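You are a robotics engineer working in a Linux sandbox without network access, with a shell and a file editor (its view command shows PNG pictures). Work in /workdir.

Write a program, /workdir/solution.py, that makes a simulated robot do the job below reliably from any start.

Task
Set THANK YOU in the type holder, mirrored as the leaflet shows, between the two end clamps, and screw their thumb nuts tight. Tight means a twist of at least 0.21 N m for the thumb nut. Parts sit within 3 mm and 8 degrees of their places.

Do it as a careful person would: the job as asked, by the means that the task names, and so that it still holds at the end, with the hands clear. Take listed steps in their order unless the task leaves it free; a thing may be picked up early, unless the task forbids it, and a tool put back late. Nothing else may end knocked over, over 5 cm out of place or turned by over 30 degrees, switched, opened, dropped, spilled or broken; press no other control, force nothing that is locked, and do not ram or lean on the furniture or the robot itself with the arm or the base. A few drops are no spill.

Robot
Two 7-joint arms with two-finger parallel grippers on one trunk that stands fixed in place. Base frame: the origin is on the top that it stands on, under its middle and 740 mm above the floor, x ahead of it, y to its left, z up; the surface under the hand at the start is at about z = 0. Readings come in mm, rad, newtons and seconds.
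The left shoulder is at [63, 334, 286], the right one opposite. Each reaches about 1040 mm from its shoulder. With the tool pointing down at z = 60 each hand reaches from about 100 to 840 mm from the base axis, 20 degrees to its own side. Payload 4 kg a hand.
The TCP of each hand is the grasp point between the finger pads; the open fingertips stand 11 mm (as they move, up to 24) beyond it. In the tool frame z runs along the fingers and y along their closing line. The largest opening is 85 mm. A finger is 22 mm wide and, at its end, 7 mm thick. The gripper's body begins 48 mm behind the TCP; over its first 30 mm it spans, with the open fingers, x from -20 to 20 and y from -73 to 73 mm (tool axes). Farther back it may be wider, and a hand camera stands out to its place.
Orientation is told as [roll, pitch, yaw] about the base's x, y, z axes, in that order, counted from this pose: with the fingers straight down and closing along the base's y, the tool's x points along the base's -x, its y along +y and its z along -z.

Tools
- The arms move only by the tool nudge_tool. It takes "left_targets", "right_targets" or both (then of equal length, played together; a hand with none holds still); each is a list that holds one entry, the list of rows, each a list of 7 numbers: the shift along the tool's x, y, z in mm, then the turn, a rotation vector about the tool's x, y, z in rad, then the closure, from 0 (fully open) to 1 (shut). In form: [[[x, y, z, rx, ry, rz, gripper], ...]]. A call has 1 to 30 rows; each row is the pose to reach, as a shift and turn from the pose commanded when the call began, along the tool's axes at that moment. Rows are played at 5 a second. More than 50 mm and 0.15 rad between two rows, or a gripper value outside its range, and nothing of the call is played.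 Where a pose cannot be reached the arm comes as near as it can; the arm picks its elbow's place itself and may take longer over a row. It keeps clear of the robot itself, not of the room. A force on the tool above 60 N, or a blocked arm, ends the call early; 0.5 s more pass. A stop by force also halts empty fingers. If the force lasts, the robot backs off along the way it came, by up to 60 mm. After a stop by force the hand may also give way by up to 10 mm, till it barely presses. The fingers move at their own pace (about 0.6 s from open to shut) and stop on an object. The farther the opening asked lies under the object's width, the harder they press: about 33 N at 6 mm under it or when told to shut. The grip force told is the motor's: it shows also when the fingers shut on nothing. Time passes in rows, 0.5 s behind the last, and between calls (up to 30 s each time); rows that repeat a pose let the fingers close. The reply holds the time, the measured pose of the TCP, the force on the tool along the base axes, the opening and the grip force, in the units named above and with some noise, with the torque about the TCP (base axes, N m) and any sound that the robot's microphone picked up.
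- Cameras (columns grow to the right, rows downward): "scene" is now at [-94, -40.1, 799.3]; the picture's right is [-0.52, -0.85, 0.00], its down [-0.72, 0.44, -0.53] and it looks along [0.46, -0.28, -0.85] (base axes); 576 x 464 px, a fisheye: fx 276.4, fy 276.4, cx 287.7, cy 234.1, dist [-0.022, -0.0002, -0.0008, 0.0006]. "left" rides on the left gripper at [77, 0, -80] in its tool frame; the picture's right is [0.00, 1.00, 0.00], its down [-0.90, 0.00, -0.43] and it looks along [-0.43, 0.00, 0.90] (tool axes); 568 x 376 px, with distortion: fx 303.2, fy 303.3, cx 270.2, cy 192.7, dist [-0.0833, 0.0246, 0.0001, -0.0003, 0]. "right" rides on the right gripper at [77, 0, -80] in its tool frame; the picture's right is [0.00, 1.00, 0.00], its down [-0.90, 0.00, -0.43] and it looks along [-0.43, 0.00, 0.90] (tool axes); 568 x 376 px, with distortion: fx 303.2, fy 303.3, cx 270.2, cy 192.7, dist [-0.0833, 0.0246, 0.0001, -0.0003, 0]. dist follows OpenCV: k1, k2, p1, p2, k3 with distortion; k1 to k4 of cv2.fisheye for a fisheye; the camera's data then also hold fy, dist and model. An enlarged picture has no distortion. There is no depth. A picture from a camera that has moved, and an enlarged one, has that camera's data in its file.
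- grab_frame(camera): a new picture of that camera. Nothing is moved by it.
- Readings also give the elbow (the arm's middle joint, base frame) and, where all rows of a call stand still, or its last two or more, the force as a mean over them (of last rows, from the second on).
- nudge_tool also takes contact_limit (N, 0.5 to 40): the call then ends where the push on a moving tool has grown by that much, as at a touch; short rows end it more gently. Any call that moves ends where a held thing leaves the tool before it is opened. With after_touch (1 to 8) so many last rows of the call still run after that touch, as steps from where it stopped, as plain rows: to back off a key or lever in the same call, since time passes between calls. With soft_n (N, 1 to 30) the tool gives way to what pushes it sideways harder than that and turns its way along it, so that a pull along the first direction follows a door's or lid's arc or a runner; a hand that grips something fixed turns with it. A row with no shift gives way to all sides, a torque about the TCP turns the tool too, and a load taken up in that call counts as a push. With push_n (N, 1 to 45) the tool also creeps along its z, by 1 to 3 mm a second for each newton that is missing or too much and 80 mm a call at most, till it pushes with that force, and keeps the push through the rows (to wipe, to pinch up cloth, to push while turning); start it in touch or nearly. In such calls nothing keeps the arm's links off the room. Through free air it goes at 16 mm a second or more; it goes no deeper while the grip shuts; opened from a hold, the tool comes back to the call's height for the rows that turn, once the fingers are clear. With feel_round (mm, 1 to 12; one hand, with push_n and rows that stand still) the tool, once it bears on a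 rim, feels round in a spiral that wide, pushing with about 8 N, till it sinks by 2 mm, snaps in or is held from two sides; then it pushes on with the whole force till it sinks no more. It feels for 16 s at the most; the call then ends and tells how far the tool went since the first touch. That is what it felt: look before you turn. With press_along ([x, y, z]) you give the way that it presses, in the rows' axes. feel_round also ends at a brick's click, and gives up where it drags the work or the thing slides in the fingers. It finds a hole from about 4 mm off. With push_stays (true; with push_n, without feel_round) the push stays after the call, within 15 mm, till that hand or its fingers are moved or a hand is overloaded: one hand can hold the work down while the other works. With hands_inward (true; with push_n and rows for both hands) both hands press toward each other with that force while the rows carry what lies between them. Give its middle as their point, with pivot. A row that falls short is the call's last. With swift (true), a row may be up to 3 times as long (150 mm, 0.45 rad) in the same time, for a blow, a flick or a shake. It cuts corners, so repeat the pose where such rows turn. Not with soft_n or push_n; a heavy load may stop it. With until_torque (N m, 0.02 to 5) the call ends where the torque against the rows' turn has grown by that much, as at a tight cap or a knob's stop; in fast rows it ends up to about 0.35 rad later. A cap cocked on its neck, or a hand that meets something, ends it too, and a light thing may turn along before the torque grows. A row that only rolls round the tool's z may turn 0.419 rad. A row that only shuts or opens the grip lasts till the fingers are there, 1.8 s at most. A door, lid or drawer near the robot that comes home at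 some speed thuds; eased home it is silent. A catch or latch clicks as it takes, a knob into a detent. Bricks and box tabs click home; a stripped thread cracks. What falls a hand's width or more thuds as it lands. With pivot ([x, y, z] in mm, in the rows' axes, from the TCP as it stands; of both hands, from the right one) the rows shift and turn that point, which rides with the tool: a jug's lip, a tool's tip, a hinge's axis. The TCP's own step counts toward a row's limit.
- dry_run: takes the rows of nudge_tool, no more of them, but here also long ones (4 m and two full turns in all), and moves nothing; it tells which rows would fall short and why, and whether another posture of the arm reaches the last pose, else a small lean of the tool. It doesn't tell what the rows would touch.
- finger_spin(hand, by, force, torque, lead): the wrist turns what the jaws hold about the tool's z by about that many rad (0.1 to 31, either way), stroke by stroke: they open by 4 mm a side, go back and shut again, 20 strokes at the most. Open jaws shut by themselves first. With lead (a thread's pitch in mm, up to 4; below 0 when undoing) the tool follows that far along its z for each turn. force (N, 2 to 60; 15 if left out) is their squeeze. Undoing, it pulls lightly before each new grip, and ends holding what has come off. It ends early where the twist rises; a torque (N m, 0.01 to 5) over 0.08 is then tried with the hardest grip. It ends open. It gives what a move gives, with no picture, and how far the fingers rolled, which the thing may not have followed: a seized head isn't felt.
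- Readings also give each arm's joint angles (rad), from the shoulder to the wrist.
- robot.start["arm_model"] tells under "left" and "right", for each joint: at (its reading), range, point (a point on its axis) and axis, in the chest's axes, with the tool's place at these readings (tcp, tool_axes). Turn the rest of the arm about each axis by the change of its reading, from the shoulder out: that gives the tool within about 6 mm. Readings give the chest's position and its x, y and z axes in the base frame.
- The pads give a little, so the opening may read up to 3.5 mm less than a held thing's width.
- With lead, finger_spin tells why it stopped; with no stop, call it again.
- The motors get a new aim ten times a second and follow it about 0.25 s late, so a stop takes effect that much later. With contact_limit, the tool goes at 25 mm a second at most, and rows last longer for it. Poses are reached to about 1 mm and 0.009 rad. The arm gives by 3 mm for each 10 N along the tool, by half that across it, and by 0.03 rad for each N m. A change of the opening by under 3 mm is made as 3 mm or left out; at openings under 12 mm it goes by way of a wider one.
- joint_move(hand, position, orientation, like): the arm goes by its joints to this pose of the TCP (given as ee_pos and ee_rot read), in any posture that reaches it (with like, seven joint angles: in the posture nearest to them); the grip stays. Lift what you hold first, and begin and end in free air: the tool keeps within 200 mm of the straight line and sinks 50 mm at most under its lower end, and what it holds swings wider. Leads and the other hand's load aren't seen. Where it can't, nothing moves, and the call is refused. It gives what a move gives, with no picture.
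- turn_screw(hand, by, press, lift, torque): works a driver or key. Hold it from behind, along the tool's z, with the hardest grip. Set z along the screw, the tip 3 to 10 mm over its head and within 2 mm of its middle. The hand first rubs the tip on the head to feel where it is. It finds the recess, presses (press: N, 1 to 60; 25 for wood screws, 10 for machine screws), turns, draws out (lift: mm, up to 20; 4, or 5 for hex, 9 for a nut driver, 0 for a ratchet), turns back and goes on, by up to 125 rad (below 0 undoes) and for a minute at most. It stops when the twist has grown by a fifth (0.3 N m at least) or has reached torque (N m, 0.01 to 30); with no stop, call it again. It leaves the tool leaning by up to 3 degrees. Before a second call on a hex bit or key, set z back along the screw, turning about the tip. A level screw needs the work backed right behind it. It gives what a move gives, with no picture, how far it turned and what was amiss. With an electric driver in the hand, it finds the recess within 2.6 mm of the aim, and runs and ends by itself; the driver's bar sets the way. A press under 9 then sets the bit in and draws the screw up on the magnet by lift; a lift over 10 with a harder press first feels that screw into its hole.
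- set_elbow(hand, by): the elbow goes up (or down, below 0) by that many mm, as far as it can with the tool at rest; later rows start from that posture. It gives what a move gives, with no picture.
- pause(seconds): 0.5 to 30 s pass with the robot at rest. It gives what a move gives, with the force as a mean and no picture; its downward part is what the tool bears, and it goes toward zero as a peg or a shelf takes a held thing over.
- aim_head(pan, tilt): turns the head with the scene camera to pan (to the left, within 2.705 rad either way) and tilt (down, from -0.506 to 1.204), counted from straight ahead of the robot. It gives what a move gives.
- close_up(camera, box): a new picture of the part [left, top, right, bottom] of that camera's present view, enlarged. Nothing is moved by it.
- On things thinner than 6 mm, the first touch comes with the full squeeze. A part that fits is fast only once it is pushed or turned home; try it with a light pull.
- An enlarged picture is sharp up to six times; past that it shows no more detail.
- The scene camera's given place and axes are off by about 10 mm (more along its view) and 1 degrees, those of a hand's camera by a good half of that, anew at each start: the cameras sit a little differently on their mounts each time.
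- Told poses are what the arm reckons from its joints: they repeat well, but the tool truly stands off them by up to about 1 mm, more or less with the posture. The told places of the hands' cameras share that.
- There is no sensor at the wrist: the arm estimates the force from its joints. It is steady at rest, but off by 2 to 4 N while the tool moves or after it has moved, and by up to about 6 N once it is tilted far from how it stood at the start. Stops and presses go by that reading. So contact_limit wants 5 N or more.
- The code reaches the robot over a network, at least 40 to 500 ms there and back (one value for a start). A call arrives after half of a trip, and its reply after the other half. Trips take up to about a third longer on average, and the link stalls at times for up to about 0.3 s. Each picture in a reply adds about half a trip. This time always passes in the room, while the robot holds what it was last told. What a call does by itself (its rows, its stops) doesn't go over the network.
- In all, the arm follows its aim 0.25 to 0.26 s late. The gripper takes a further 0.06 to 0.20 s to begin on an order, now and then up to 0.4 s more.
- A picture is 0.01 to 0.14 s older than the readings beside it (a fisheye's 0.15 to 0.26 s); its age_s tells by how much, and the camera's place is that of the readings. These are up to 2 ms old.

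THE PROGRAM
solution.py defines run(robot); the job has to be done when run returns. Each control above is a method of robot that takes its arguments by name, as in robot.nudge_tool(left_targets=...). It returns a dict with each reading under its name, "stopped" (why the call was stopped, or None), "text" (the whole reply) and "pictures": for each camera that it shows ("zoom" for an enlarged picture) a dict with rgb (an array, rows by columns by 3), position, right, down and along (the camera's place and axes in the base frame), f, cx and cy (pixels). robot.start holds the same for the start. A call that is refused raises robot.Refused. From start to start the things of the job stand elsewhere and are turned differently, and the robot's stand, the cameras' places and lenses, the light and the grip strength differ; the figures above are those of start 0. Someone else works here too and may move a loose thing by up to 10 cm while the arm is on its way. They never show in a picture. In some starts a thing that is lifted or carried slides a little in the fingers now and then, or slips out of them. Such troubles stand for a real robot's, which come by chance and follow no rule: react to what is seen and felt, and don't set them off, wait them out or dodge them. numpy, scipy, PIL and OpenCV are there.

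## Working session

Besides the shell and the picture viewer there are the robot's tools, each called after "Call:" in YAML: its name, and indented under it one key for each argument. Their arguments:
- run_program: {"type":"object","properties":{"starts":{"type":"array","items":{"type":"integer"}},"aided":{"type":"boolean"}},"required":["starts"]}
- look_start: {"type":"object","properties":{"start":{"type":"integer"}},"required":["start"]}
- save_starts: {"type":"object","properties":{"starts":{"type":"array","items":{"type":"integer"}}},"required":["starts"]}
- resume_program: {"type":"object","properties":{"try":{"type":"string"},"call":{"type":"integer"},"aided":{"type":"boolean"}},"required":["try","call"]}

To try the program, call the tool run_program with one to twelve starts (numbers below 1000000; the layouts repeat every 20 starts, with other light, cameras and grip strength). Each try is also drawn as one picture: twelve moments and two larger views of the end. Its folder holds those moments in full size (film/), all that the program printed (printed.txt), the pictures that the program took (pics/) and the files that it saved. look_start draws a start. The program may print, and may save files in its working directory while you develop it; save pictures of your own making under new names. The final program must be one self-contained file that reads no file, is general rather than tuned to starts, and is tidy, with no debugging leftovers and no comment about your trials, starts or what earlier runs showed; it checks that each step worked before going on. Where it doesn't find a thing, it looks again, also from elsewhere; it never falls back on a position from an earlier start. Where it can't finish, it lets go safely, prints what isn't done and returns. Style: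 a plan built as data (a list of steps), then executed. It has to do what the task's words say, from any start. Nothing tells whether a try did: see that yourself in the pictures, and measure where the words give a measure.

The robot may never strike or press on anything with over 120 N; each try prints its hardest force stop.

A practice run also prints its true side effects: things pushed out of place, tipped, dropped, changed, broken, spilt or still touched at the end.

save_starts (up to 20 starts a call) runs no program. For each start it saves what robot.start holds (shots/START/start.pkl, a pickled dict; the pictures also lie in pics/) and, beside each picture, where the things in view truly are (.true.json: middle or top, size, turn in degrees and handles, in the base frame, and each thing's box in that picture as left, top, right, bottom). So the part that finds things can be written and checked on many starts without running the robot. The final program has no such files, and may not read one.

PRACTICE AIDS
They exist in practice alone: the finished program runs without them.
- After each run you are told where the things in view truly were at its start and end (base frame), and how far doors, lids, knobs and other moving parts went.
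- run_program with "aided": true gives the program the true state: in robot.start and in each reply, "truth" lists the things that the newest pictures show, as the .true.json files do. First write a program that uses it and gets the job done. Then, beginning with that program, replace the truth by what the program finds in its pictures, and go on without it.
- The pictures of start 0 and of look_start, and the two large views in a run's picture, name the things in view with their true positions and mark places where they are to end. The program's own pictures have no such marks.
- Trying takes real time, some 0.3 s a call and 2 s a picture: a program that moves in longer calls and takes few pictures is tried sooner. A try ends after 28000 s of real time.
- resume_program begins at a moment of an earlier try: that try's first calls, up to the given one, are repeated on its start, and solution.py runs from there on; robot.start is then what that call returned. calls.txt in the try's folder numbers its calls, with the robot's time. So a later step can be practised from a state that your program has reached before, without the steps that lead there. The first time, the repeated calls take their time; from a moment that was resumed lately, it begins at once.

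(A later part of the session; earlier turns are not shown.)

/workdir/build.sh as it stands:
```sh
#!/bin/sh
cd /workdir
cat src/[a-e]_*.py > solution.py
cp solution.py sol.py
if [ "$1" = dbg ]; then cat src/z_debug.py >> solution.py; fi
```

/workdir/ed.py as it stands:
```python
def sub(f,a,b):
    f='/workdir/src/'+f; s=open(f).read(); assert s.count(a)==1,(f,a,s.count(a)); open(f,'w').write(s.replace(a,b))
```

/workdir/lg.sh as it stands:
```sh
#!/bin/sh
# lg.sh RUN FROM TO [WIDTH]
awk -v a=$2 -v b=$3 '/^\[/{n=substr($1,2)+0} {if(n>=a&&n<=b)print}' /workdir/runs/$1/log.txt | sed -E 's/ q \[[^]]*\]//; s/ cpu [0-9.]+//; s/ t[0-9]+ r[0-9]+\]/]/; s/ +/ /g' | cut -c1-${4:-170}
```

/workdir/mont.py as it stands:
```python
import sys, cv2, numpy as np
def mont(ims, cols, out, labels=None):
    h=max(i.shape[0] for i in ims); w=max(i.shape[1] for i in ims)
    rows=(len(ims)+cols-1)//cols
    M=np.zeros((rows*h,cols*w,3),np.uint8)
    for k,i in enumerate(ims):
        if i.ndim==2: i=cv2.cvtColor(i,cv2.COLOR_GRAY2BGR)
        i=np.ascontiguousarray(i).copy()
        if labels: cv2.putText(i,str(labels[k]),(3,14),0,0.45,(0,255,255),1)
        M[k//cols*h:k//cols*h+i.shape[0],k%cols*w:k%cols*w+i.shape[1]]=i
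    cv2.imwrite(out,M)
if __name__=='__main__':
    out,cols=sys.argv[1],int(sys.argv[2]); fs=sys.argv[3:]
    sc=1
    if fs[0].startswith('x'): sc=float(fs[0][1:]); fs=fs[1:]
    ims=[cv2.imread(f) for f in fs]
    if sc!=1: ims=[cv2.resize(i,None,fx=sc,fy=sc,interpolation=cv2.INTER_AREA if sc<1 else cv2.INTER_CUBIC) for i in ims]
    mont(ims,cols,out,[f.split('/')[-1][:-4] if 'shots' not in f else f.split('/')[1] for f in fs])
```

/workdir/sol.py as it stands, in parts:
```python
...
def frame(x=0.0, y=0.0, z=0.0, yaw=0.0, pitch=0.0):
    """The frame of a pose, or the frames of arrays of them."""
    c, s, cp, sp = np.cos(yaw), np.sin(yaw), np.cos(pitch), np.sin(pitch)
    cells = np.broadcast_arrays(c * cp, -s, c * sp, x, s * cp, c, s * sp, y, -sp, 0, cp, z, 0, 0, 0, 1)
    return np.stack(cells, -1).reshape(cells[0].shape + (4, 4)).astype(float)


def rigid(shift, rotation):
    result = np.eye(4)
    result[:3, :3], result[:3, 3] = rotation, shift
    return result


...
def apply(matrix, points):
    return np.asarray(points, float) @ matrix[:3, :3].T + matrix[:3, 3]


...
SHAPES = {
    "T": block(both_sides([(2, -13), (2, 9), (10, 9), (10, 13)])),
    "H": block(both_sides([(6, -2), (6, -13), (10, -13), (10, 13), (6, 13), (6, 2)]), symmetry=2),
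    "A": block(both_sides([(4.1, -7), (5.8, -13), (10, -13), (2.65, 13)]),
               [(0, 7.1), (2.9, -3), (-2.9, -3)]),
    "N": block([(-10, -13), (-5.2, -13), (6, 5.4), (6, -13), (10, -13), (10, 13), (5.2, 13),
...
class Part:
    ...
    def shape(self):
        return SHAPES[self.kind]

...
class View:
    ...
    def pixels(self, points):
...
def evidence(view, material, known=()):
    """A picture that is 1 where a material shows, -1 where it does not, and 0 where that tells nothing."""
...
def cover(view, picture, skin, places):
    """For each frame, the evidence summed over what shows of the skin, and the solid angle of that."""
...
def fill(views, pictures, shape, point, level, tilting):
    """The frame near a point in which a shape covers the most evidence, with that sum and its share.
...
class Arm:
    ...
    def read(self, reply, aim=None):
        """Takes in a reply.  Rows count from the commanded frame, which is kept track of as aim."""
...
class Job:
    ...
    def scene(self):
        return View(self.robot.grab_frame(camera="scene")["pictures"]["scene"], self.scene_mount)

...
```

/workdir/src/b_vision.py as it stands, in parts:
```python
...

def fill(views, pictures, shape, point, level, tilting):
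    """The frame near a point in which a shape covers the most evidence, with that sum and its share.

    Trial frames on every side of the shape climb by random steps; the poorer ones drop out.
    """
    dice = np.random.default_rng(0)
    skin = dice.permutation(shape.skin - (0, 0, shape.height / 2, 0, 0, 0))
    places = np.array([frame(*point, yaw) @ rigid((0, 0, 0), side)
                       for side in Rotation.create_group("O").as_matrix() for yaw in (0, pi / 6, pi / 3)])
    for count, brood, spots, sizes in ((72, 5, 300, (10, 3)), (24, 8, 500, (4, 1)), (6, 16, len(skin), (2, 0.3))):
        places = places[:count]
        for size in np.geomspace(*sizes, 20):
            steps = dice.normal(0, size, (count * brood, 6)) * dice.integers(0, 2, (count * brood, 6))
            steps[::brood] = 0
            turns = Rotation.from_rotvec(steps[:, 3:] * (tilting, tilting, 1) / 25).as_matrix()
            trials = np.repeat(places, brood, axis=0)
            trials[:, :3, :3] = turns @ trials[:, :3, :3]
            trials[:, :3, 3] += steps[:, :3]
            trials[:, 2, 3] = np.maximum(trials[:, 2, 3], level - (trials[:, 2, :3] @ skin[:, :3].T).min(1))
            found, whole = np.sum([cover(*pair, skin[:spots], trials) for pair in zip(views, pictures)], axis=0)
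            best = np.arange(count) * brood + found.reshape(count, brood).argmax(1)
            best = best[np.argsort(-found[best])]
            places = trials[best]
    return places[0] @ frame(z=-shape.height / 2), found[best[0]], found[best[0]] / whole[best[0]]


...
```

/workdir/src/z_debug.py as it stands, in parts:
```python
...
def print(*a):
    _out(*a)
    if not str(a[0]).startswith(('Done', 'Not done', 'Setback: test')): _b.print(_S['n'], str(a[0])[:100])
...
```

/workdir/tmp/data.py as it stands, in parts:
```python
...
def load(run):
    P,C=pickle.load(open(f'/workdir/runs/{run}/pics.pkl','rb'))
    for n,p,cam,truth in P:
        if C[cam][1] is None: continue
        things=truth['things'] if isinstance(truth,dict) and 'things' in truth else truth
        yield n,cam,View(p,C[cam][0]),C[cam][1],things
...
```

```bash
cd /workdir && cat tmp/data.py | head -60; cat tmp/t_plan.py | head -70; grep -h "find_leaflet" runs/022_start66/log.txt runs/022_start70/log.txt; ls shots | tr '\n' ' '; python3 -c "
import json,glob
f=glob.glob('shots/6/pics/*scene.true.json')[0]
T=json.load(open(f)); T=T['things'] if isinstance(T,dict) else T
for t in T: print(t)" | cut -c1-250 | grep -i -E "leaf|holder"
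```

```text
import sys,pickle,glob; sys.path.insert(0,'/workdir')
from sol import *
import sol
np.set_printoptions(suppress=True,linewidth=200,precision=2)
def kind(t):
    n=t['name'].split(); return n[1].upper() if n[0]=='letter' else 'heart' if n[0]=='heart' else n[-1]
def load(run):
    P,C=pickle.load(open(f'/workdir/runs/{run}/pics.pkl','rb'))
    for n,p,cam,truth in P:
        if C[cam][1] is None: continue
        things=truth['things'] if isinstance(truth,dict) and 'things' in truth else truth
        yield n,cam,View(p,C[cam][0]),C[cam][1],things
if __name__=='__main__':
    for n,cam,v,H,T in load('018_start4'):
        if n in (3,175,176): print(n,cam,v.rgb.shape,T)
import sys,json,time,pickle; sys.path.insert(0,'/workdir')
from sol import *
import sol
np.set_printoptions(suppress=True,linewidth=200,precision=2)
M,HH=pickle.load(open('tmp/scene_mounts.pkl','rb'))
def kind(t):
    n=t['name'].split(); return n[1].upper() if n[0]=='letter' else 'heart' if n[0]=='heart' else n[-1]
def truth(s):
    T={}
    for cam in ('scene','left','right'):
        for t in json.load(open(f'shots/{s}/pics/000_{cam}.true.json'))['things']:
            T[(t['name'],tuple(t['centre']))]=t
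    return list(T.values())
class R: pass
def setup(s):
    r=R(); r.start=pickle.load(open(f'shots/{s}/start.pkl','rb'))
    arms=[Arm(r,n) for n in ('left','right')]; room=Room(arms); room.holder=HH[s]
    for a in arms: a.holder=HH[s]
    room.furnish([View(r.start['pictures']['scene'],twist(M[s]))])
    for t in truth(s):
        if t['name']!='leaflet':
            pl=frame(*t['centre'][:2],0,np.radians(t['yaw']))
            if kind(t)=='clamp': pl=pl@frame(10.5)
            room.loose.append(Part(kind(t),pl))
    return arms,room
def sim(room,arm,pose,balls):
    path=room.way(arm,arm.pose,pose,balls)
    if path is None: return None
    n=len(path); fresh=False; k=0
    while len(path):
        ok=room.easy(arm,arm.joints,path[:ROWS],elbow_free=True); c=len(ok) if ok.all() else np.argmin(ok)
        if c==0 and fresh: print('STUCK',arm.name,path[0]); return None
        for T in frame(*path[:c].T):
            for _ in range(2): arm.joints,_=arm.toward(arm.joints,T,True)
        if c: arm.pose=path[c-1]
        path=path[c:]; fresh=False
        if not ok.all() or abs(arm.joints[2])>.45: arm.joints=arm.posture(arm.pose); sim.resets+=1; fresh=True; k+=1
    return round(n/5,1),k
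sim.resets=0
def shuffle(room,seed):
    g=np.random.default_rng(seed); P=[p.place for p in room.loose]; kinds=[p.kind for p in room.loose]
    B=[i for i,k in enumerate(kinds) if k not in('clamp','nut')]; perm=dict(zip(B,g.permutation(B)))
    for i,p in enumerate(room.loose):
        c=10.5*(p.kind=='clamp'); p.place=P[perm.get(i,i)]@frame(-c)@frame(yaw=g.uniform(0,7))@frame(c)
if __name__=='__main__':
  seed=int(sys.argv[1])
  for s in [int(a) for a in sys.argv[2:]]:
    arms,room=setup(s); T=0; t0=time.time(); sim.resets=0; out=[]; rel=0
    if seed: shuffle(room,seed*100+s)
    for a in arms:
        a.pose=np.r_[a.pose[:2],330,a.polar(a.pose)[0]+pi,0]; a.joints=a.posture(a.pose)
    for step in PLAN:
        if not any(q.kind==step.kind for q in room.loose): continue
        for k in range(3):
            t=time.time(); p=room.plan(step)
            if p is None: out.append(('  ',step.kind,'NO PLAN',[pose_of(q.place)[[0,1,3]] for q in room.loose if q.kind==step.kind],round(time.time()-t,1))); break
            hold,goal,final=p; arm=hold.arm; pick,put=hold.pose(hold.part.place),hold.pose(goal); rel+=not final
            a=sim(room,arm,above(pick),hold.balls()); b=a and sim(room,arm,above(put),hold.balls())
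            if (k and not final) or not b or time.time()-t>6 or abs(pick[4])>.5: out.append(('  ',step.kind,arm.name,'final' if final else 'RELOC',pick,put,a,b,round(time.time()-t,1)))
            if not b: continue
            T+=a[0]+b[0]; hold.part.place=goal
            if final: room.loose.remove(hold.part); room.placed[step]=hold.part; break
    print('START',s,'travel',round(T),'cpu',round(time.time()-t0),'resets',sim.resets,'reloc',rel,'left',len(room.loose))
    for o in out: print(*o)
    sys.stdout.flush()
[8 t2 r21] find_leaflet [ 25.   182.     0.    -0.05] 0.68 cpu 3.5
[11 t10 r36] find_leaflet [ 25.   182.     0.    -0.03] 0.69 cpu 3.6
[32 t32 r90] find_leaflet [ 25.   182.     0.    -0.03] 0.70 cpu 3.6
[56 t66 r161] find_leaflet [ 25.   182.    -0.    -0.03] 0.70 cpu 3.5
[8 t2 r27] find_leaflet [  0.   154.     0.    -0.08] 0.75 cpu 3.6
[11 t10 r42] find_leaflet [ -5.   158.     0.    -0.08] 0.72 cpu 3.6
[31 t32 r98] find_leaflet [ -5.   158.     0.    -0.08] 0.72 cpu 3.8
[55 t67 r180] find_leaflet [ -5.   158.     0.    -0.08] 0.72 cpu 3.9
0 1 10 11 12 13 14 16 17 18 19 2 3 4 5 6 7 8 9 {'name': 'leaflet', 'centre': [543.0, 16.0, 133.0], 'size': [420.0, 193.0, 265.0], 'yaw': -47.0, 'tilt': 0, 'foot_top_z': [0.0, 265.0], 'box': [96, 178, 216, 337]}
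```

```bash
cd /workdir && cat > tmp/t_leaf.py <<'E'
import sys,re,json,glob,numpy as np
np.set_printoptions(suppress=True,precision=1,linewidth=200)
for d in sorted(glob.glob('runs/02[02]_start*')):
    s=int(d.split('start')[1])%20
    T=[t for f in glob.glob(f'shots/{s}/pics/000_*.true.json') for t in json.load(open(f))['things'] if t['name']=='leaflet']
    L=open(d+'/log.txt').read()
    lf=[np.array(x.split(),float) for x in re.findall(r'find_leaflet \[([^\]]*)\]',L)]
    H=[np.array(x.split(),float) for x in re.findall(r'calibrate mount \[[^\]]*\] holder \[([^\]]*)\]',L)][-1]
    t=T[0]; c=np.array(t['centre'][:2]); yh=np.radians(H[3]); yl=np.radians(t['yaw'])
    R=lambda a:np.array([[np.cos(a),-np.sin(a)],[np.sin(a),np.cos(a)]])
    dy=(yl-yh+np.pi/2)%np.pi-np.pi/2
    foot=R(-yh)@(c-H[:2])+R(dy)@[0,-99.6]
    e=lf[-1]
    err=[(R(-dy)@(e[:2]+R(e[3])@[x,0]-foot)) for x in (-210,0,210)]
    print(d[-12:],'foot',foot,round(dy,3),'err x',err[1][0].round(1),'y at ends',np.array([q[1] for q in err]))
E
python3 tmp/t_leaf.py
```

```text
/020_start40 foot [-73.8 151.4] 0.001 err x 3.8 y at ends [6.8 6.6 6.4]
/020_start41 foot [-69.9 136.8] 0.035 err x 0.2 y at ends [10.3  9.2  8.2]
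/020_start42 foot [ 30.5 142.4] 0.001 err x -0.5 y at ends [3.8 3.6 3.3]
/020_start43 foot [-14.5 167.6] 0.036 err x -5.3 y at ends [3.6 6.5 9.5]
/020_start44 foot [ -0.2 168.5] 0.0 err x 0.2 y at ends [11.8  5.5 -0.8]
/020_start45 foot [ -0.6 169.3] 0.0 err x -4.4 y at ends [4.8 4.7 4.6]
/020_start46 foot [ 19.2 172.1] -0.034 err x 0.6 y at ends [9.3 5.9 2.5]
/020_start47 foot [ 29.7 149.7] -0.088 err x -15.7 y at ends [ 9.3 11.  12.7]
/020_start48 foot [  1.6 169. ] -0.002 err x -1.6 y at ends [10.9  5.  -0.9]
/020_start49 foot [ 28.2 138. ] -0.036 err x 1.5 y at ends [11.  8.  5.]
/020_start50 foot [ -6.9 150.2] -0.071 err x 1.6 y at ends [5.9 3.9 2. ]
/020_start51 foot [-30.7 136.5] -0.069 err x 0.3 y at ends [7.9 5.6 3.2]
/022_start60 foot [-74.1 151.7] 0.001 err x -0.9 y at ends [12.9  6.3 -0.2]
/022_start61 foot [-70.6 136.9] 0.036 err x 0.8 y at ends [2.  5.  8.1]
/022_start62 foot [ 31.3 142.4] -0.002 err x -1.3 y at ends [7.1 7.6 8. ]
/022_start63 foot [-15.4 168.8] 0.036 err x 5.8 y at ends [ 6.1  9.  11.9]
/022_start64 foot [  1.  170.2] -0.002 err x 4.0 y at ends [7.4 7.8 8.1]
/022_start65 foot [ -0.1 168.6] -0.001 err x -4.9 y at ends [9.2 9.3 9.5]
/022_start66 foot [ 20.1 170.8] -0.035 err x 4.5 y at ends [10.2 11.3 12.5]
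/022_start67 foot [ 28.5 151. ] -0.086 err x -4.1 y at ends [9.7 6.7 3.8]
/022_start68 foot [ -0.4 168.3] 0.001 err x -4.6 y at ends [12.1  5.7 -0.7]
/022_start69 foot [ 27.9 139.6] -0.035 err x 1.9 y at ends [9.7 6.4 3.2]
/022_start70 foot [ -8.7 147.4] -0.069 err x 2.9 y at ends [13.2 10.8  8.4]
/022_start71 foot [-31.2 135.8] -0.068 err x 0.8 y at ends [8.8 6.2 3.6]
```

```bash
cd /workdir && ./lg.sh 022_start68 298 345 230 | grep -v -E "nudge|set_e" | head -50; cat pv.py | head -30; python3 pv.py 3 022_start68:302,307,311,315,320,340
```

```text
[299] TESTDROP
Setback: test.
[300] SEARCH nut 2
[303] notice heart[272, 60, 117] heart[217, 151, 9] H[114, 23, 27] O[86, -156, -9] | H O T U Y heart heart nut unseen 149
[303] blobs 1 [[224.0, -59.0]]
[303] EXAMINE nut [224.31 -58.8 14.02]
[306] notice heart[271, 61, 117] O[86, -157, -9] H[113, 23, 27] | H O T U Y heart heart nut unseen 148
[306] blobs 1 [[222.0, -57.0]]
[309] fit share 1.00 n 72 d [-0.93 -0.18 0. -0.01 0. 12.66] at [218.59 -66.75 0.01 -0.56]
[309] notice heart[271, 61, 117] heart[218, 152, 9] H[113, 24, 27] | H O T U Y heart heart nut unseen 145
[309] blobs 0 []
[313] notice heart[270, 62, 117] U[517, -239, 18] T[540, -184, 18] H[112, 24, 27] | H O T U Y heart heart nut unseen 144
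[313] blobs 1 [[229.0, -72.0]]
[320] notice O[84, -156, -9] H[112, 24, 27] | H O T U Y heart heart nut unseen 144
[320] blobs 1 [[228.0, -49.0]]
[320] locate nut 3 views seed [228.04 -49.01 14.04] -> [229.02 -61.61 31.95] z-axis [-0.34 0.94 0. ] x-axis [-0. 0. -1.] filled 0.83 truth ('thumb nut', [227.0, -60.0, 29.0], 141.0, 0)
[320] plan screw the nut at x -100, y 0: left RELOC pick [226.77 -62.42 53.37 3.49 0.1 ] put [ 210.93 -219.11 35.28 3.61 0.1 ]
Setback: the fingers did not get hold of the nut.
[330] SEARCH nut 2
[333] fit share 0.97 n 70 d [ 0.04 0.63 0. -0. -0. 12.23] at [218.08 -65.1 0.01 -0.57]
[333] notice heart[271, 61, 117] heart[218, 152, 9] H[113, 23, 27] | H O T U Y heart heart nut unseen 153
[333] blobs 0 []
[340] notice O[80, -156, -9] nut[-6, 250, -45] | H O T U Y heart heart nut unseen 145
[340] notice heart[268, 63, 117] heart[213, 154, 9] nut[-6, 250, -45] | H O T U Y heart heart nut unseen 145
[340] notice heart[268, 63, 117] O[81, -157, -9] | H O T U Y heart heart nut unseen 144
[340] fit share 0.64 n 72 d [ 1.31 1.61 -0. -0.02 -0. -0.04] at [439.5 154.04 0.18 -0.79]
[340] notice heart[268, 63, 117] O[80, -157, -9] heart[214, 155, 9] T[537, -186, 18] U[514, -241, 18] | H O T U Y heart heart nut unseen 144
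[340] notice U[514, -240, 18] Y[622, -385, 126] | H O T U Y heart heart nut unseen 132
[340] notice Y[622, -385, 126] T[537, -186, 18] U[514, -241, 18] | H O T U Y heart heart nut unseen 132
[340] blobs 1 [[232.0, -62.0]]
[340] blobs 0 []
[340] blobs 1 [[232.0, -62.0]]
[340] blobs 1 [[234.0, -60.0]]
[340] blobs 0 []
[340] blobs 0 []
[340] EXAMINE nut [232.27 -61.74 14.03]
[343] fit share 0.97 n 70 d [ -0.84 -0.25 0. -0.01 -0.01 -12.66] at [217.9 -66.16 0.01 -1. ]
[343] notice heart[271, 61, 117] heart[217, 151, 9] H[113, 23, 27] O[86, -157, -9] | H O T U Y heart heart nut unseen 132
[343] blobs 0 []
"""pv.py COLS RUN:n,n,n RUN:n ... -> tmp/m.png"""
import sys,pickle; sys.path.insert(0,'/workdir')
import numpy as np, cv2
from mont import mont
ims=[];lab=[]
for a in sys.argv[2:]:
    run,ns=a.split(':'); P=pickle.load(open(f'/workdir/runs/{run}/pics.pkl','rb')); P=P[0] if isinstance(P,tuple) else P
    for n in ns.split(','):
        p=min(P,key=lambda p:abs(p[0]-int(n))); im=p[1]['rgb'][...,::-1]
        if im.shape[1]>600: im=cv2.resize(im,None,fx=568/im.shape[1],fy=568/im.shape[1],interpolation=cv2.INTER_AREA)
        ims.append(im[:376]); lab.append(f'{run} {p[0]}')
mont(ims,int(sys.argv[1]),'/workdir/tmp/m.png',lab)
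```

View /workdir/tmp/m.png

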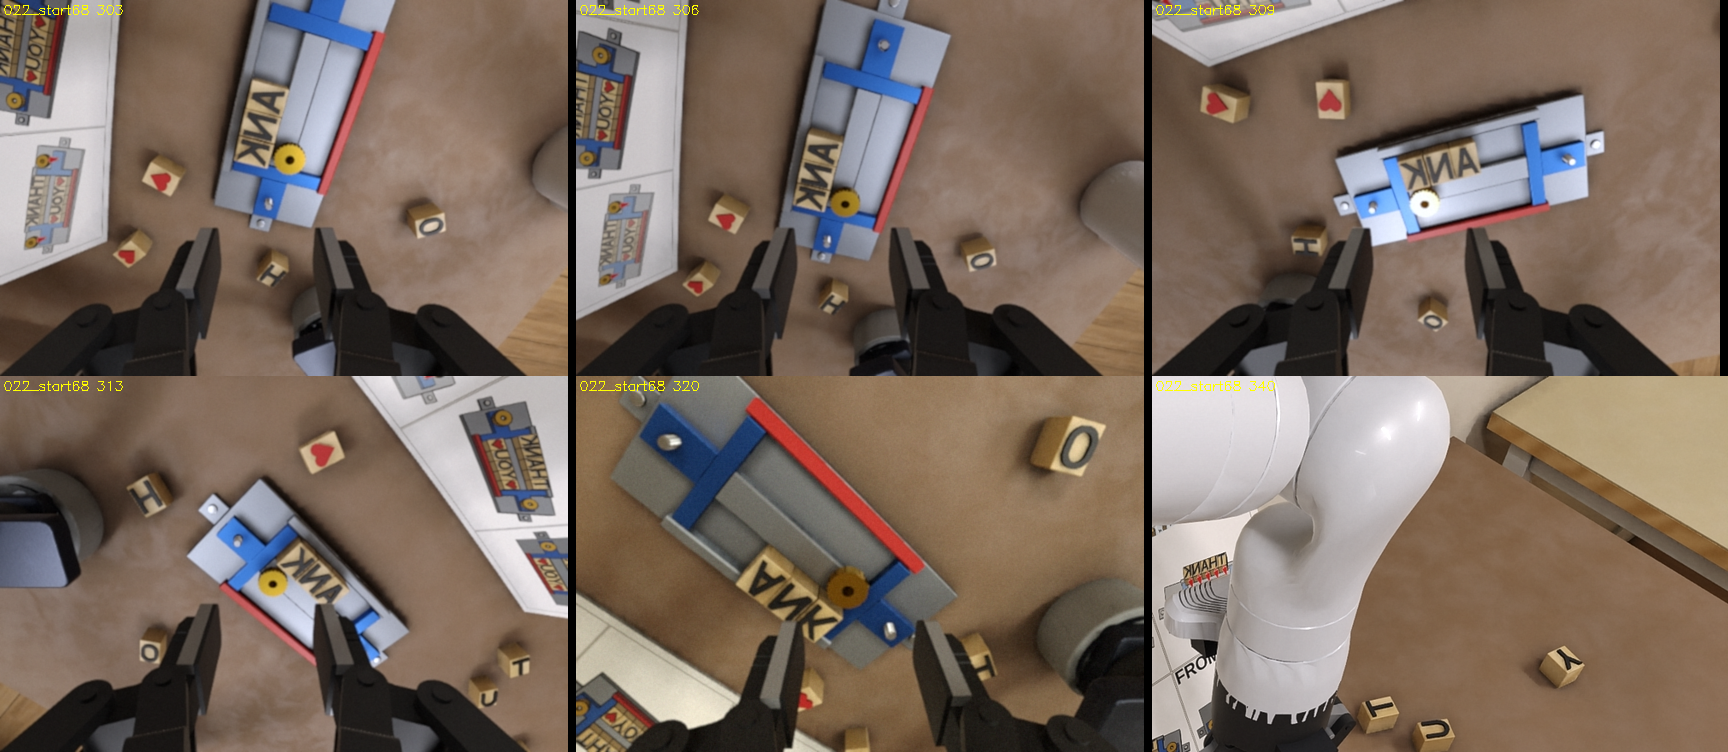

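```bash
cd /workdir && cat tmp/t_loc.py; cat ed.py; cat tmp/t_right.py
```

```text
import sys,re; sys.path.insert(0,'/workdir/tmp')
from data import *
import time
def run(name):
    L=open(f'/workdir/runs/{name}/log.txt').read().split('\n'); D=list(load(name)); st=None; seen=[]
    for l in L:
        m=re.match(r'\[(\d+) ',l)
        if not m: continue
        n=int(m[1])
        if ' EXAMINE ' in l: st=n
        m=re.search(r'locate (\w+) (\d) views seed \[([^\]]*)\]',l)
        if m:
            k=m[1]; seed=np.array(m[3].split(),float)
            if any(norm(seed-s)<8 for s in seen): continue
            seen.append(seed)
            V=[d for d in D if st<d[0]<=n and d[1]!='scene']; H=V[-1][3]
            T={(t['name'],round(t['centre'][0]/5),round(t['centre'][1]/5)):t for d in V for t in (d[4] or [])}.values()
            if not T: continue
            t=min(T,key=lambda t:norm(np.array(t['centre'])-seed))
            known=[Part(kind(u),frame(*u['centre'],np.radians(u['yaw']))@frame(z=-SHAPES[kind(u)].height/2)) for u in T if u is not t and kind(u) in SHAPES and kind(u)!='clamp' and u['tilt']<5]
            views=[d[2] for d in V]; sh=SHAPES[k]
            rec=[]; f0=sol.fill
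            def f(*a): rec.append(f0(*a)); return rec[-1]
            sol.fill=f; t0=time.time(); p,s=locate(views,k,seed,known,H[2,3]); sol.fill=f0
            tl=lambda m:np.degrees(np.arccos(np.clip(m[2,2],-1,1)))
            ex=''
            if k=='nut': ex=np.array([fit(v,sh.edges,frame(*apply(rec[0][0],(0,0,9)))@frame(z=-9),*STANDING_FIT)[1] for v in views])
            print(name[-2:],n,k,f"true tilt {t['tilt']} | flat {tl(rec[0][0]):.0f} free {tl(rec[1][0]):.0f} ratio {rec[0][1]/rec[1][1]:.3f} -> {tl(p.place):.0f} d {p.middle-t['centre']-(0,0,H[2,3])} share {s:.2f} {time.time()-t0:.0f}s",ex,flush=True)
for a in sys.argv[1:]: run(a)
def sub(f,a,b):
    f='/workdir/src/'+f; s=open(f).read(); assert s.count(a)==1,(f,a,s.count(a)); open(f,'w').write(s.replace(a,b))
"""planner only: tipped parts at random places -> number of moves"""
import sys; sys.path.insert(0,'/workdir/tmp')
from t_plan import *
g=np.random.default_rng(int(sys.argv[1]))
for s in map(int,sys.argv[2:]):
  for trial in range(3):
    arms,room=setup(s)
    for a in arms: a.pose=np.r_[a.pose[:2],330,a.polar(a.pose)[0]+pi,0]; a.joints=a.posture(a.pose)
    step=PLAN[g.choice([2,3,4,5,6,12,12])]
    old=room.parts(step.kind)
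    if not old: continue
    room.loose=[p for p in room.loose if p.kind!=step.kind]
    while True:
        xy=old[0].place[:2,3]+(room.holder[:2,3]-old[0].place[:2,3])*g.uniform(0,1)+g.normal(0,30,2)
        R=[(pi/2,0,0),(0,pi/2,0),(pi,0,0)][g.integers(3)]
        p=Part(step.kind,frame(*xy,0,g.uniform(0,7))@twist((0,0,0,*R)),stray=True); p.place=p.lowered(0)
        if clearance(np.c_[p.corners(),np.zeros(18)],room.neighbours(p.place)+room.obstacles)>0: break
    room.loose.append(p); out=[]; t0=time.time(); first=f'{step.kind} {np.round(apply(inv(room.holder),p.middle))} tilt {p.tilt:.1f}'
    for k in range(6):
        pl=room.plan(step)
        if pl is None: out.append('NONE'); break
        hold,goal,final=pl; pick,put=hold.pose(hold.part.place),hold.pose(goal)
        out.append(f'{hold.arm.name[0]}:{hold.part.kind}:{pick[4]:.1f}>{put[4]:.1f}'+('F' if final else ''))
        a=sim(room,hold.arm,above(pick),hold.balls()); b=a and sim(room,hold.arm,above(put),hold.balls())
        if not b: out.append('STUCK'); continue
        hold.part.place=goal; hold.part.stray=goal[2,2]<0.9
        if final: break
    print(s,first,*out,f'cpu {time.time()-t0:.0f}',flush=True)
```

```bash
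cd /workdir && export OMP_NUM_THREADS=1 && cat > tmp/t68.py <<'E'
import sys; sys.path.insert(0,'/workdir/tmp')
from data import *
from mont import mont
D=[d for d in load('022_start68') if d[0] in (306,309,313,320)]
H=D[-1][3]; sh=SHAPES['nut']; ims=[]
true=frame(227,-60,22+H[2,3])
V=[d[2] for d in D]
P=[evidence(v,'brass') for v in V]
for v,p in zip(V,P):
    print(cover(v,p,sh.skin,true[None])[0]/cover(v,p,sh.skin,true[None])[1])
    u,w=v.pixels(apply(true,(0,0,7))).astype(int)
    a=v.rgb[w-50:w+50,u-50:u+50,::-1].astype(np.uint8); b=cv2.cvtColor(((p[w-50:w+50,u-50:u+50]+1)*127).astype(np.uint8),cv2.COLOR_GRAY2BGR)
    ims.append(cv2.resize(np.vstack([a,b]),None,fx=3,fy=3))
mont(ims,4,'tmp/m.png',['']*4)
for idx in ([0,2,3],[0,1,2,3]):
  for t in (False,True):
    r=fill([V[i] for i in idx],[P[i] for i in idx],sh,np.array([228,-49,14.]),H[2,3],t); print(idx,t,apply(r[0],(0,0,7)),r[0][:3,2],r[1:])
  print('true',sum(cover(V[i],P[i],sh.skin,true[None])[0] for i in idx))
E
python3 tmp/t68.py
```

```text
[0.56]
[-0.28]
[0.55]
[0.61]
[0, 2, 3] False [229.07 -61.58  31.84] [-0.34  0.94  0.  ] (np.float64(0.021365370289821016), np.float64(0.831925070592911))
[0, 2, 3] True [226.68 -59.61  32.53] [ 0.6   0.05 -0.8 ] (np.float64(0.021500396483547134), np.float64(0.7301664043596776))
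true [0.02]
[0, 1, 2, 3] False [228.91 -61.68  31.81] [-0.4   0.92  0.  ] (np.float64(0.0203965893886739), np.float64(0.684254636932254))
[0, 1, 2, 3] True [228.72 -62.3   32.35] [-0.22  0.97 -0.14] (np.float64(0.02094049708858814), np.float64(0.6802508078869733))
true [0.02]
```

View /workdir/tmp/m.png

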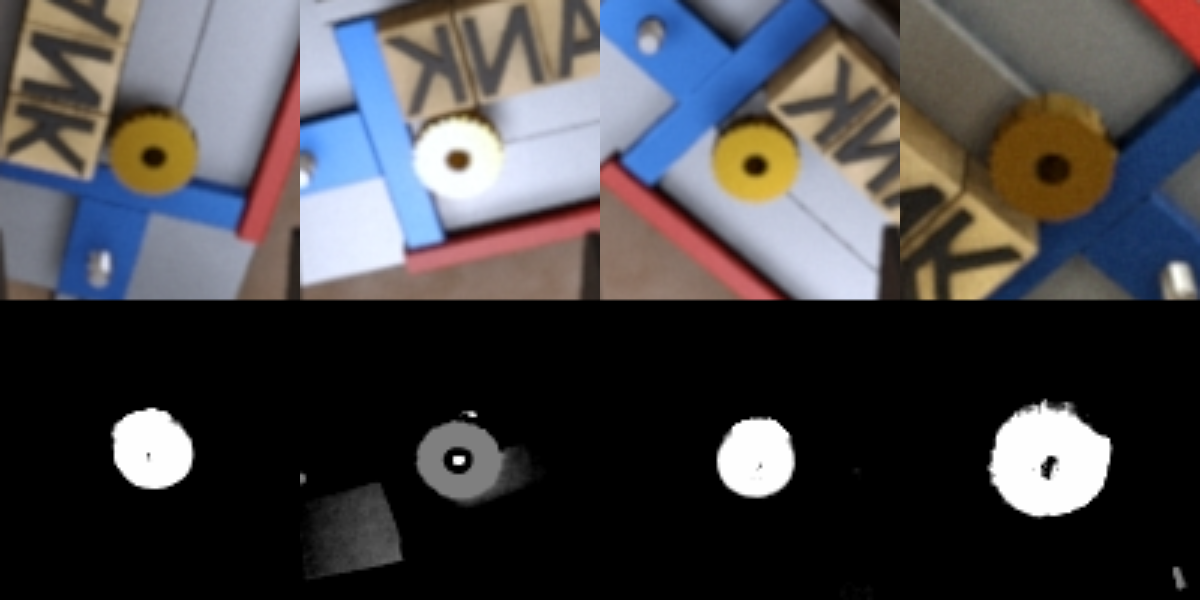

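```bash
cd /workdir && export OMP_NUM_THREADS=1 && python3 - <<'E'
from ed import sub
sub('b_vision.py','''def fill(views, pictures, shape, point, level, tilting):''','''def fill(views, pictures, shape, point, level, tilting):''')
sub('b_vision.py','''    places = np.array([frame(*point, yaw) @ rigid((0, 0, 0), side)
                       for side in Rotation.create_group("O").as_matrix() for yaw in (0, pi / 6, pi / 3)])
    for count, brood, spots, sizes in ((72, 5, 300, (10, 3)), (24, 8, 500, (4, 1)), (6, 16, len(skin), (2, 0.3))):
        places = places[:count]''','''    sides = [side for side in Rotation.create_group("O").as_matrix() if tilting or shape.material == "wood" or side[2, 2] > 0.9]
    places = np.array([frame(*point, yaw) @ rigid((0, 0, 0), side) for side in sides for yaw in (0, pi / 6, pi / 3)])
    for count, brood, spots, sizes in ((72, 5, 300, (10, 3)), (24, 8, 500, (4, 1)), (6, 16, len(skin), (2, 0.3))):
        places = places[:count]
        count = len(places)''')
E
./build.sh; grep -l -E "locate (nut|clamp)" runs/0{19,21,22}_*/log.txt | xargs -n1 dirname | xargs -n1 basename > tmp/l.txt; cat tmp/l.txt | tr '\n' ' '; sed -i 's/if any(norm(seed-s)<8 for s in seen): continue/if any(norm(seed-s)<8 for s in seen) or (ONLY and k not in ONLY): continue/; s/^import time/import time,os; ONLY=os.environ.get("ONLY","").split()/' tmp/t_loc.py; cat tmp/l.txt | ONLY="nut clamp" timeout 560 xargs -P2 -n1 python3 tmp/t_loc.py
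```

```text
019_start20 019_start22 019_start23 019_start26 019_start27 019_start28 019_start29 019_start31 022_start60 022_start63 022_start66 022_start67 022_start68 022_start69 22 298 nut true tilt 180 | flat 0 free 178 ratio 0.910 -> 0 d [-0.09 -1.26 -0.  ] share 0.75 7s [0.82 0.94 0.92 1.  ]
20 92 clamp true tilt 4 | flat 0 free 177 ratio 0.966 -> 0 d [-3.68  9.63 -0.26] share 0.91 12s 
22 330 nut true tilt 180 | flat 0 free 178 ratio 0.859 -> 0 d [ 0.03  0.65 -0.  ] share 0.56 9s [0.86 0.74 0.85 0.96]
23 240 nut true tilt 0 | flat 0 free 164 ratio 0.945 -> 0 d [ 1.02 -0.99  0.  ] share 0.60 8s [1. 1. 1. 1.]
22 444 nut true tilt 180 | flat 0 free 178 ratio 0.861 -> 0 d [ 0.16  0.95 -0.  ] share 0.52 7s [0.94 0.97 0.76 0.67]
22 485 nut true tilt 180 | flat 0 free 149 ratio 0.885 -> 0 d [ 0.44  1.26 -2.02] share 0.49 9s [1.   0.92 0.82 0.58]
26 97 clamp true tilt 14 | flat 0 free 166 ratio 0.911 -> 14 d [-10.1    2.25  -2.22] share 0.92 13s 
27 397 nut true tilt 180 | flat 0 free 178 ratio 0.910 -> 0 d [-0.01 -0.35 -0.  ] share 0.75 9s [1.   0.97 0.89 0.99]
26 329 nut true tilt 180 | flat 0 free 173 ratio 0.903 -> 0 d [ 0.48 -0.08 -0.  ] share 0.62 9s [0.81 0.93 0.88 0.94]
28 224 nut true tilt 180 | flat 0 free 164 ratio 0.922 -> 0 d [-1.37  0.53 -0.  ] share 0.73 7s [0.9  0.93 1.  ]
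26 423 nut true tilt 180 | flat 0 free 178 ratio 0.895 -> 0 d [ 1.46 -0.92 -0.  ] share 0.57 7s [0.9  0.88 1.   1.  ]
29 83 clamp true tilt 0 | flat 0 free 178 ratio 0.987 -> 0 d [ 0.25 10.44 -0.02] share 0.95 12s 
31 151 clamp true tilt 0 | flat 0 free 1 ratio 0.999 -> 0 d [-6.95 -6.6   0.  ] share 0.96 13s 
29 366 nut true tilt 180 | flat 0 free 177 ratio 0.884 -> 0 d [ 0.5   0.29 -0.  ] share 0.54 6s [0.65 0.96 0.99 1.  ]
60 253 nut true tilt 90 | flat 0 free 91 ratio 0.364 -> 90 d [-0.18 -0.86  1.79] share 0.62 9s [0.5  0.62 0.51 0.57]
29 402 nut true tilt 90 | flat 0 free 91 ratio 0.473 -> 90 d [0.23 0.99 0.21] share 0.65 7s [0.51 0.49 0.51 0.56]
66 244 nut true tilt 180 | flat 0 free 180 ratio 0.858 -> 0 d [ 0.55  0.43 -0.  ] share 0.64 9s [0.85 1.   0.97 1.  ]
63 88 clamp true tilt 42 | flat 0 free 138 ratio 0.659 -> 42 d [ 0.49  7.01 -7.28] share 0.81 13s 
66 258 nut true tilt 180 | flat 0 free 180 ratio 0.857 -> 0 d [0.23 0.8  0.  ] share 0.65 8s [0.88 0.97 1.   0.99]
63 158 clamp true tilt 0 | flat 0 free 88 ratio -0.672 -> 88 d [-35.11  -0.28   4.15] share 0.49 12s 
67 331 nut true tilt 90 | flat 0 free 90 ratio 0.456 -> 90 d [-0.07 -0.91 -0.44] share 0.65 9s [0.46 0.38 0.54 0.46]
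68 320 nut true tilt 0 | flat 0 free 98 ratio 0.819 -> 98 d [ 2.02 -2.25  3.16] share 0.68 9s [0.99 1.   0.99 0.96]
69 347 nut true tilt 180 | flat 0 free 177 ratio 0.810 -> 0 d [ 0.06 -0.03 -0.  ] share 0.40 7s [0.76 0.78 0.92 0.97]
69 420 nut true tilt 180 | flat 0 free 173 ratio 0.885 -> 0 d [-0.31 -0.48 -0.  ] share 0.37 9s [1.   1.   1.   0.94]grep: runs/021_*/log.txt: No such file or directory
```

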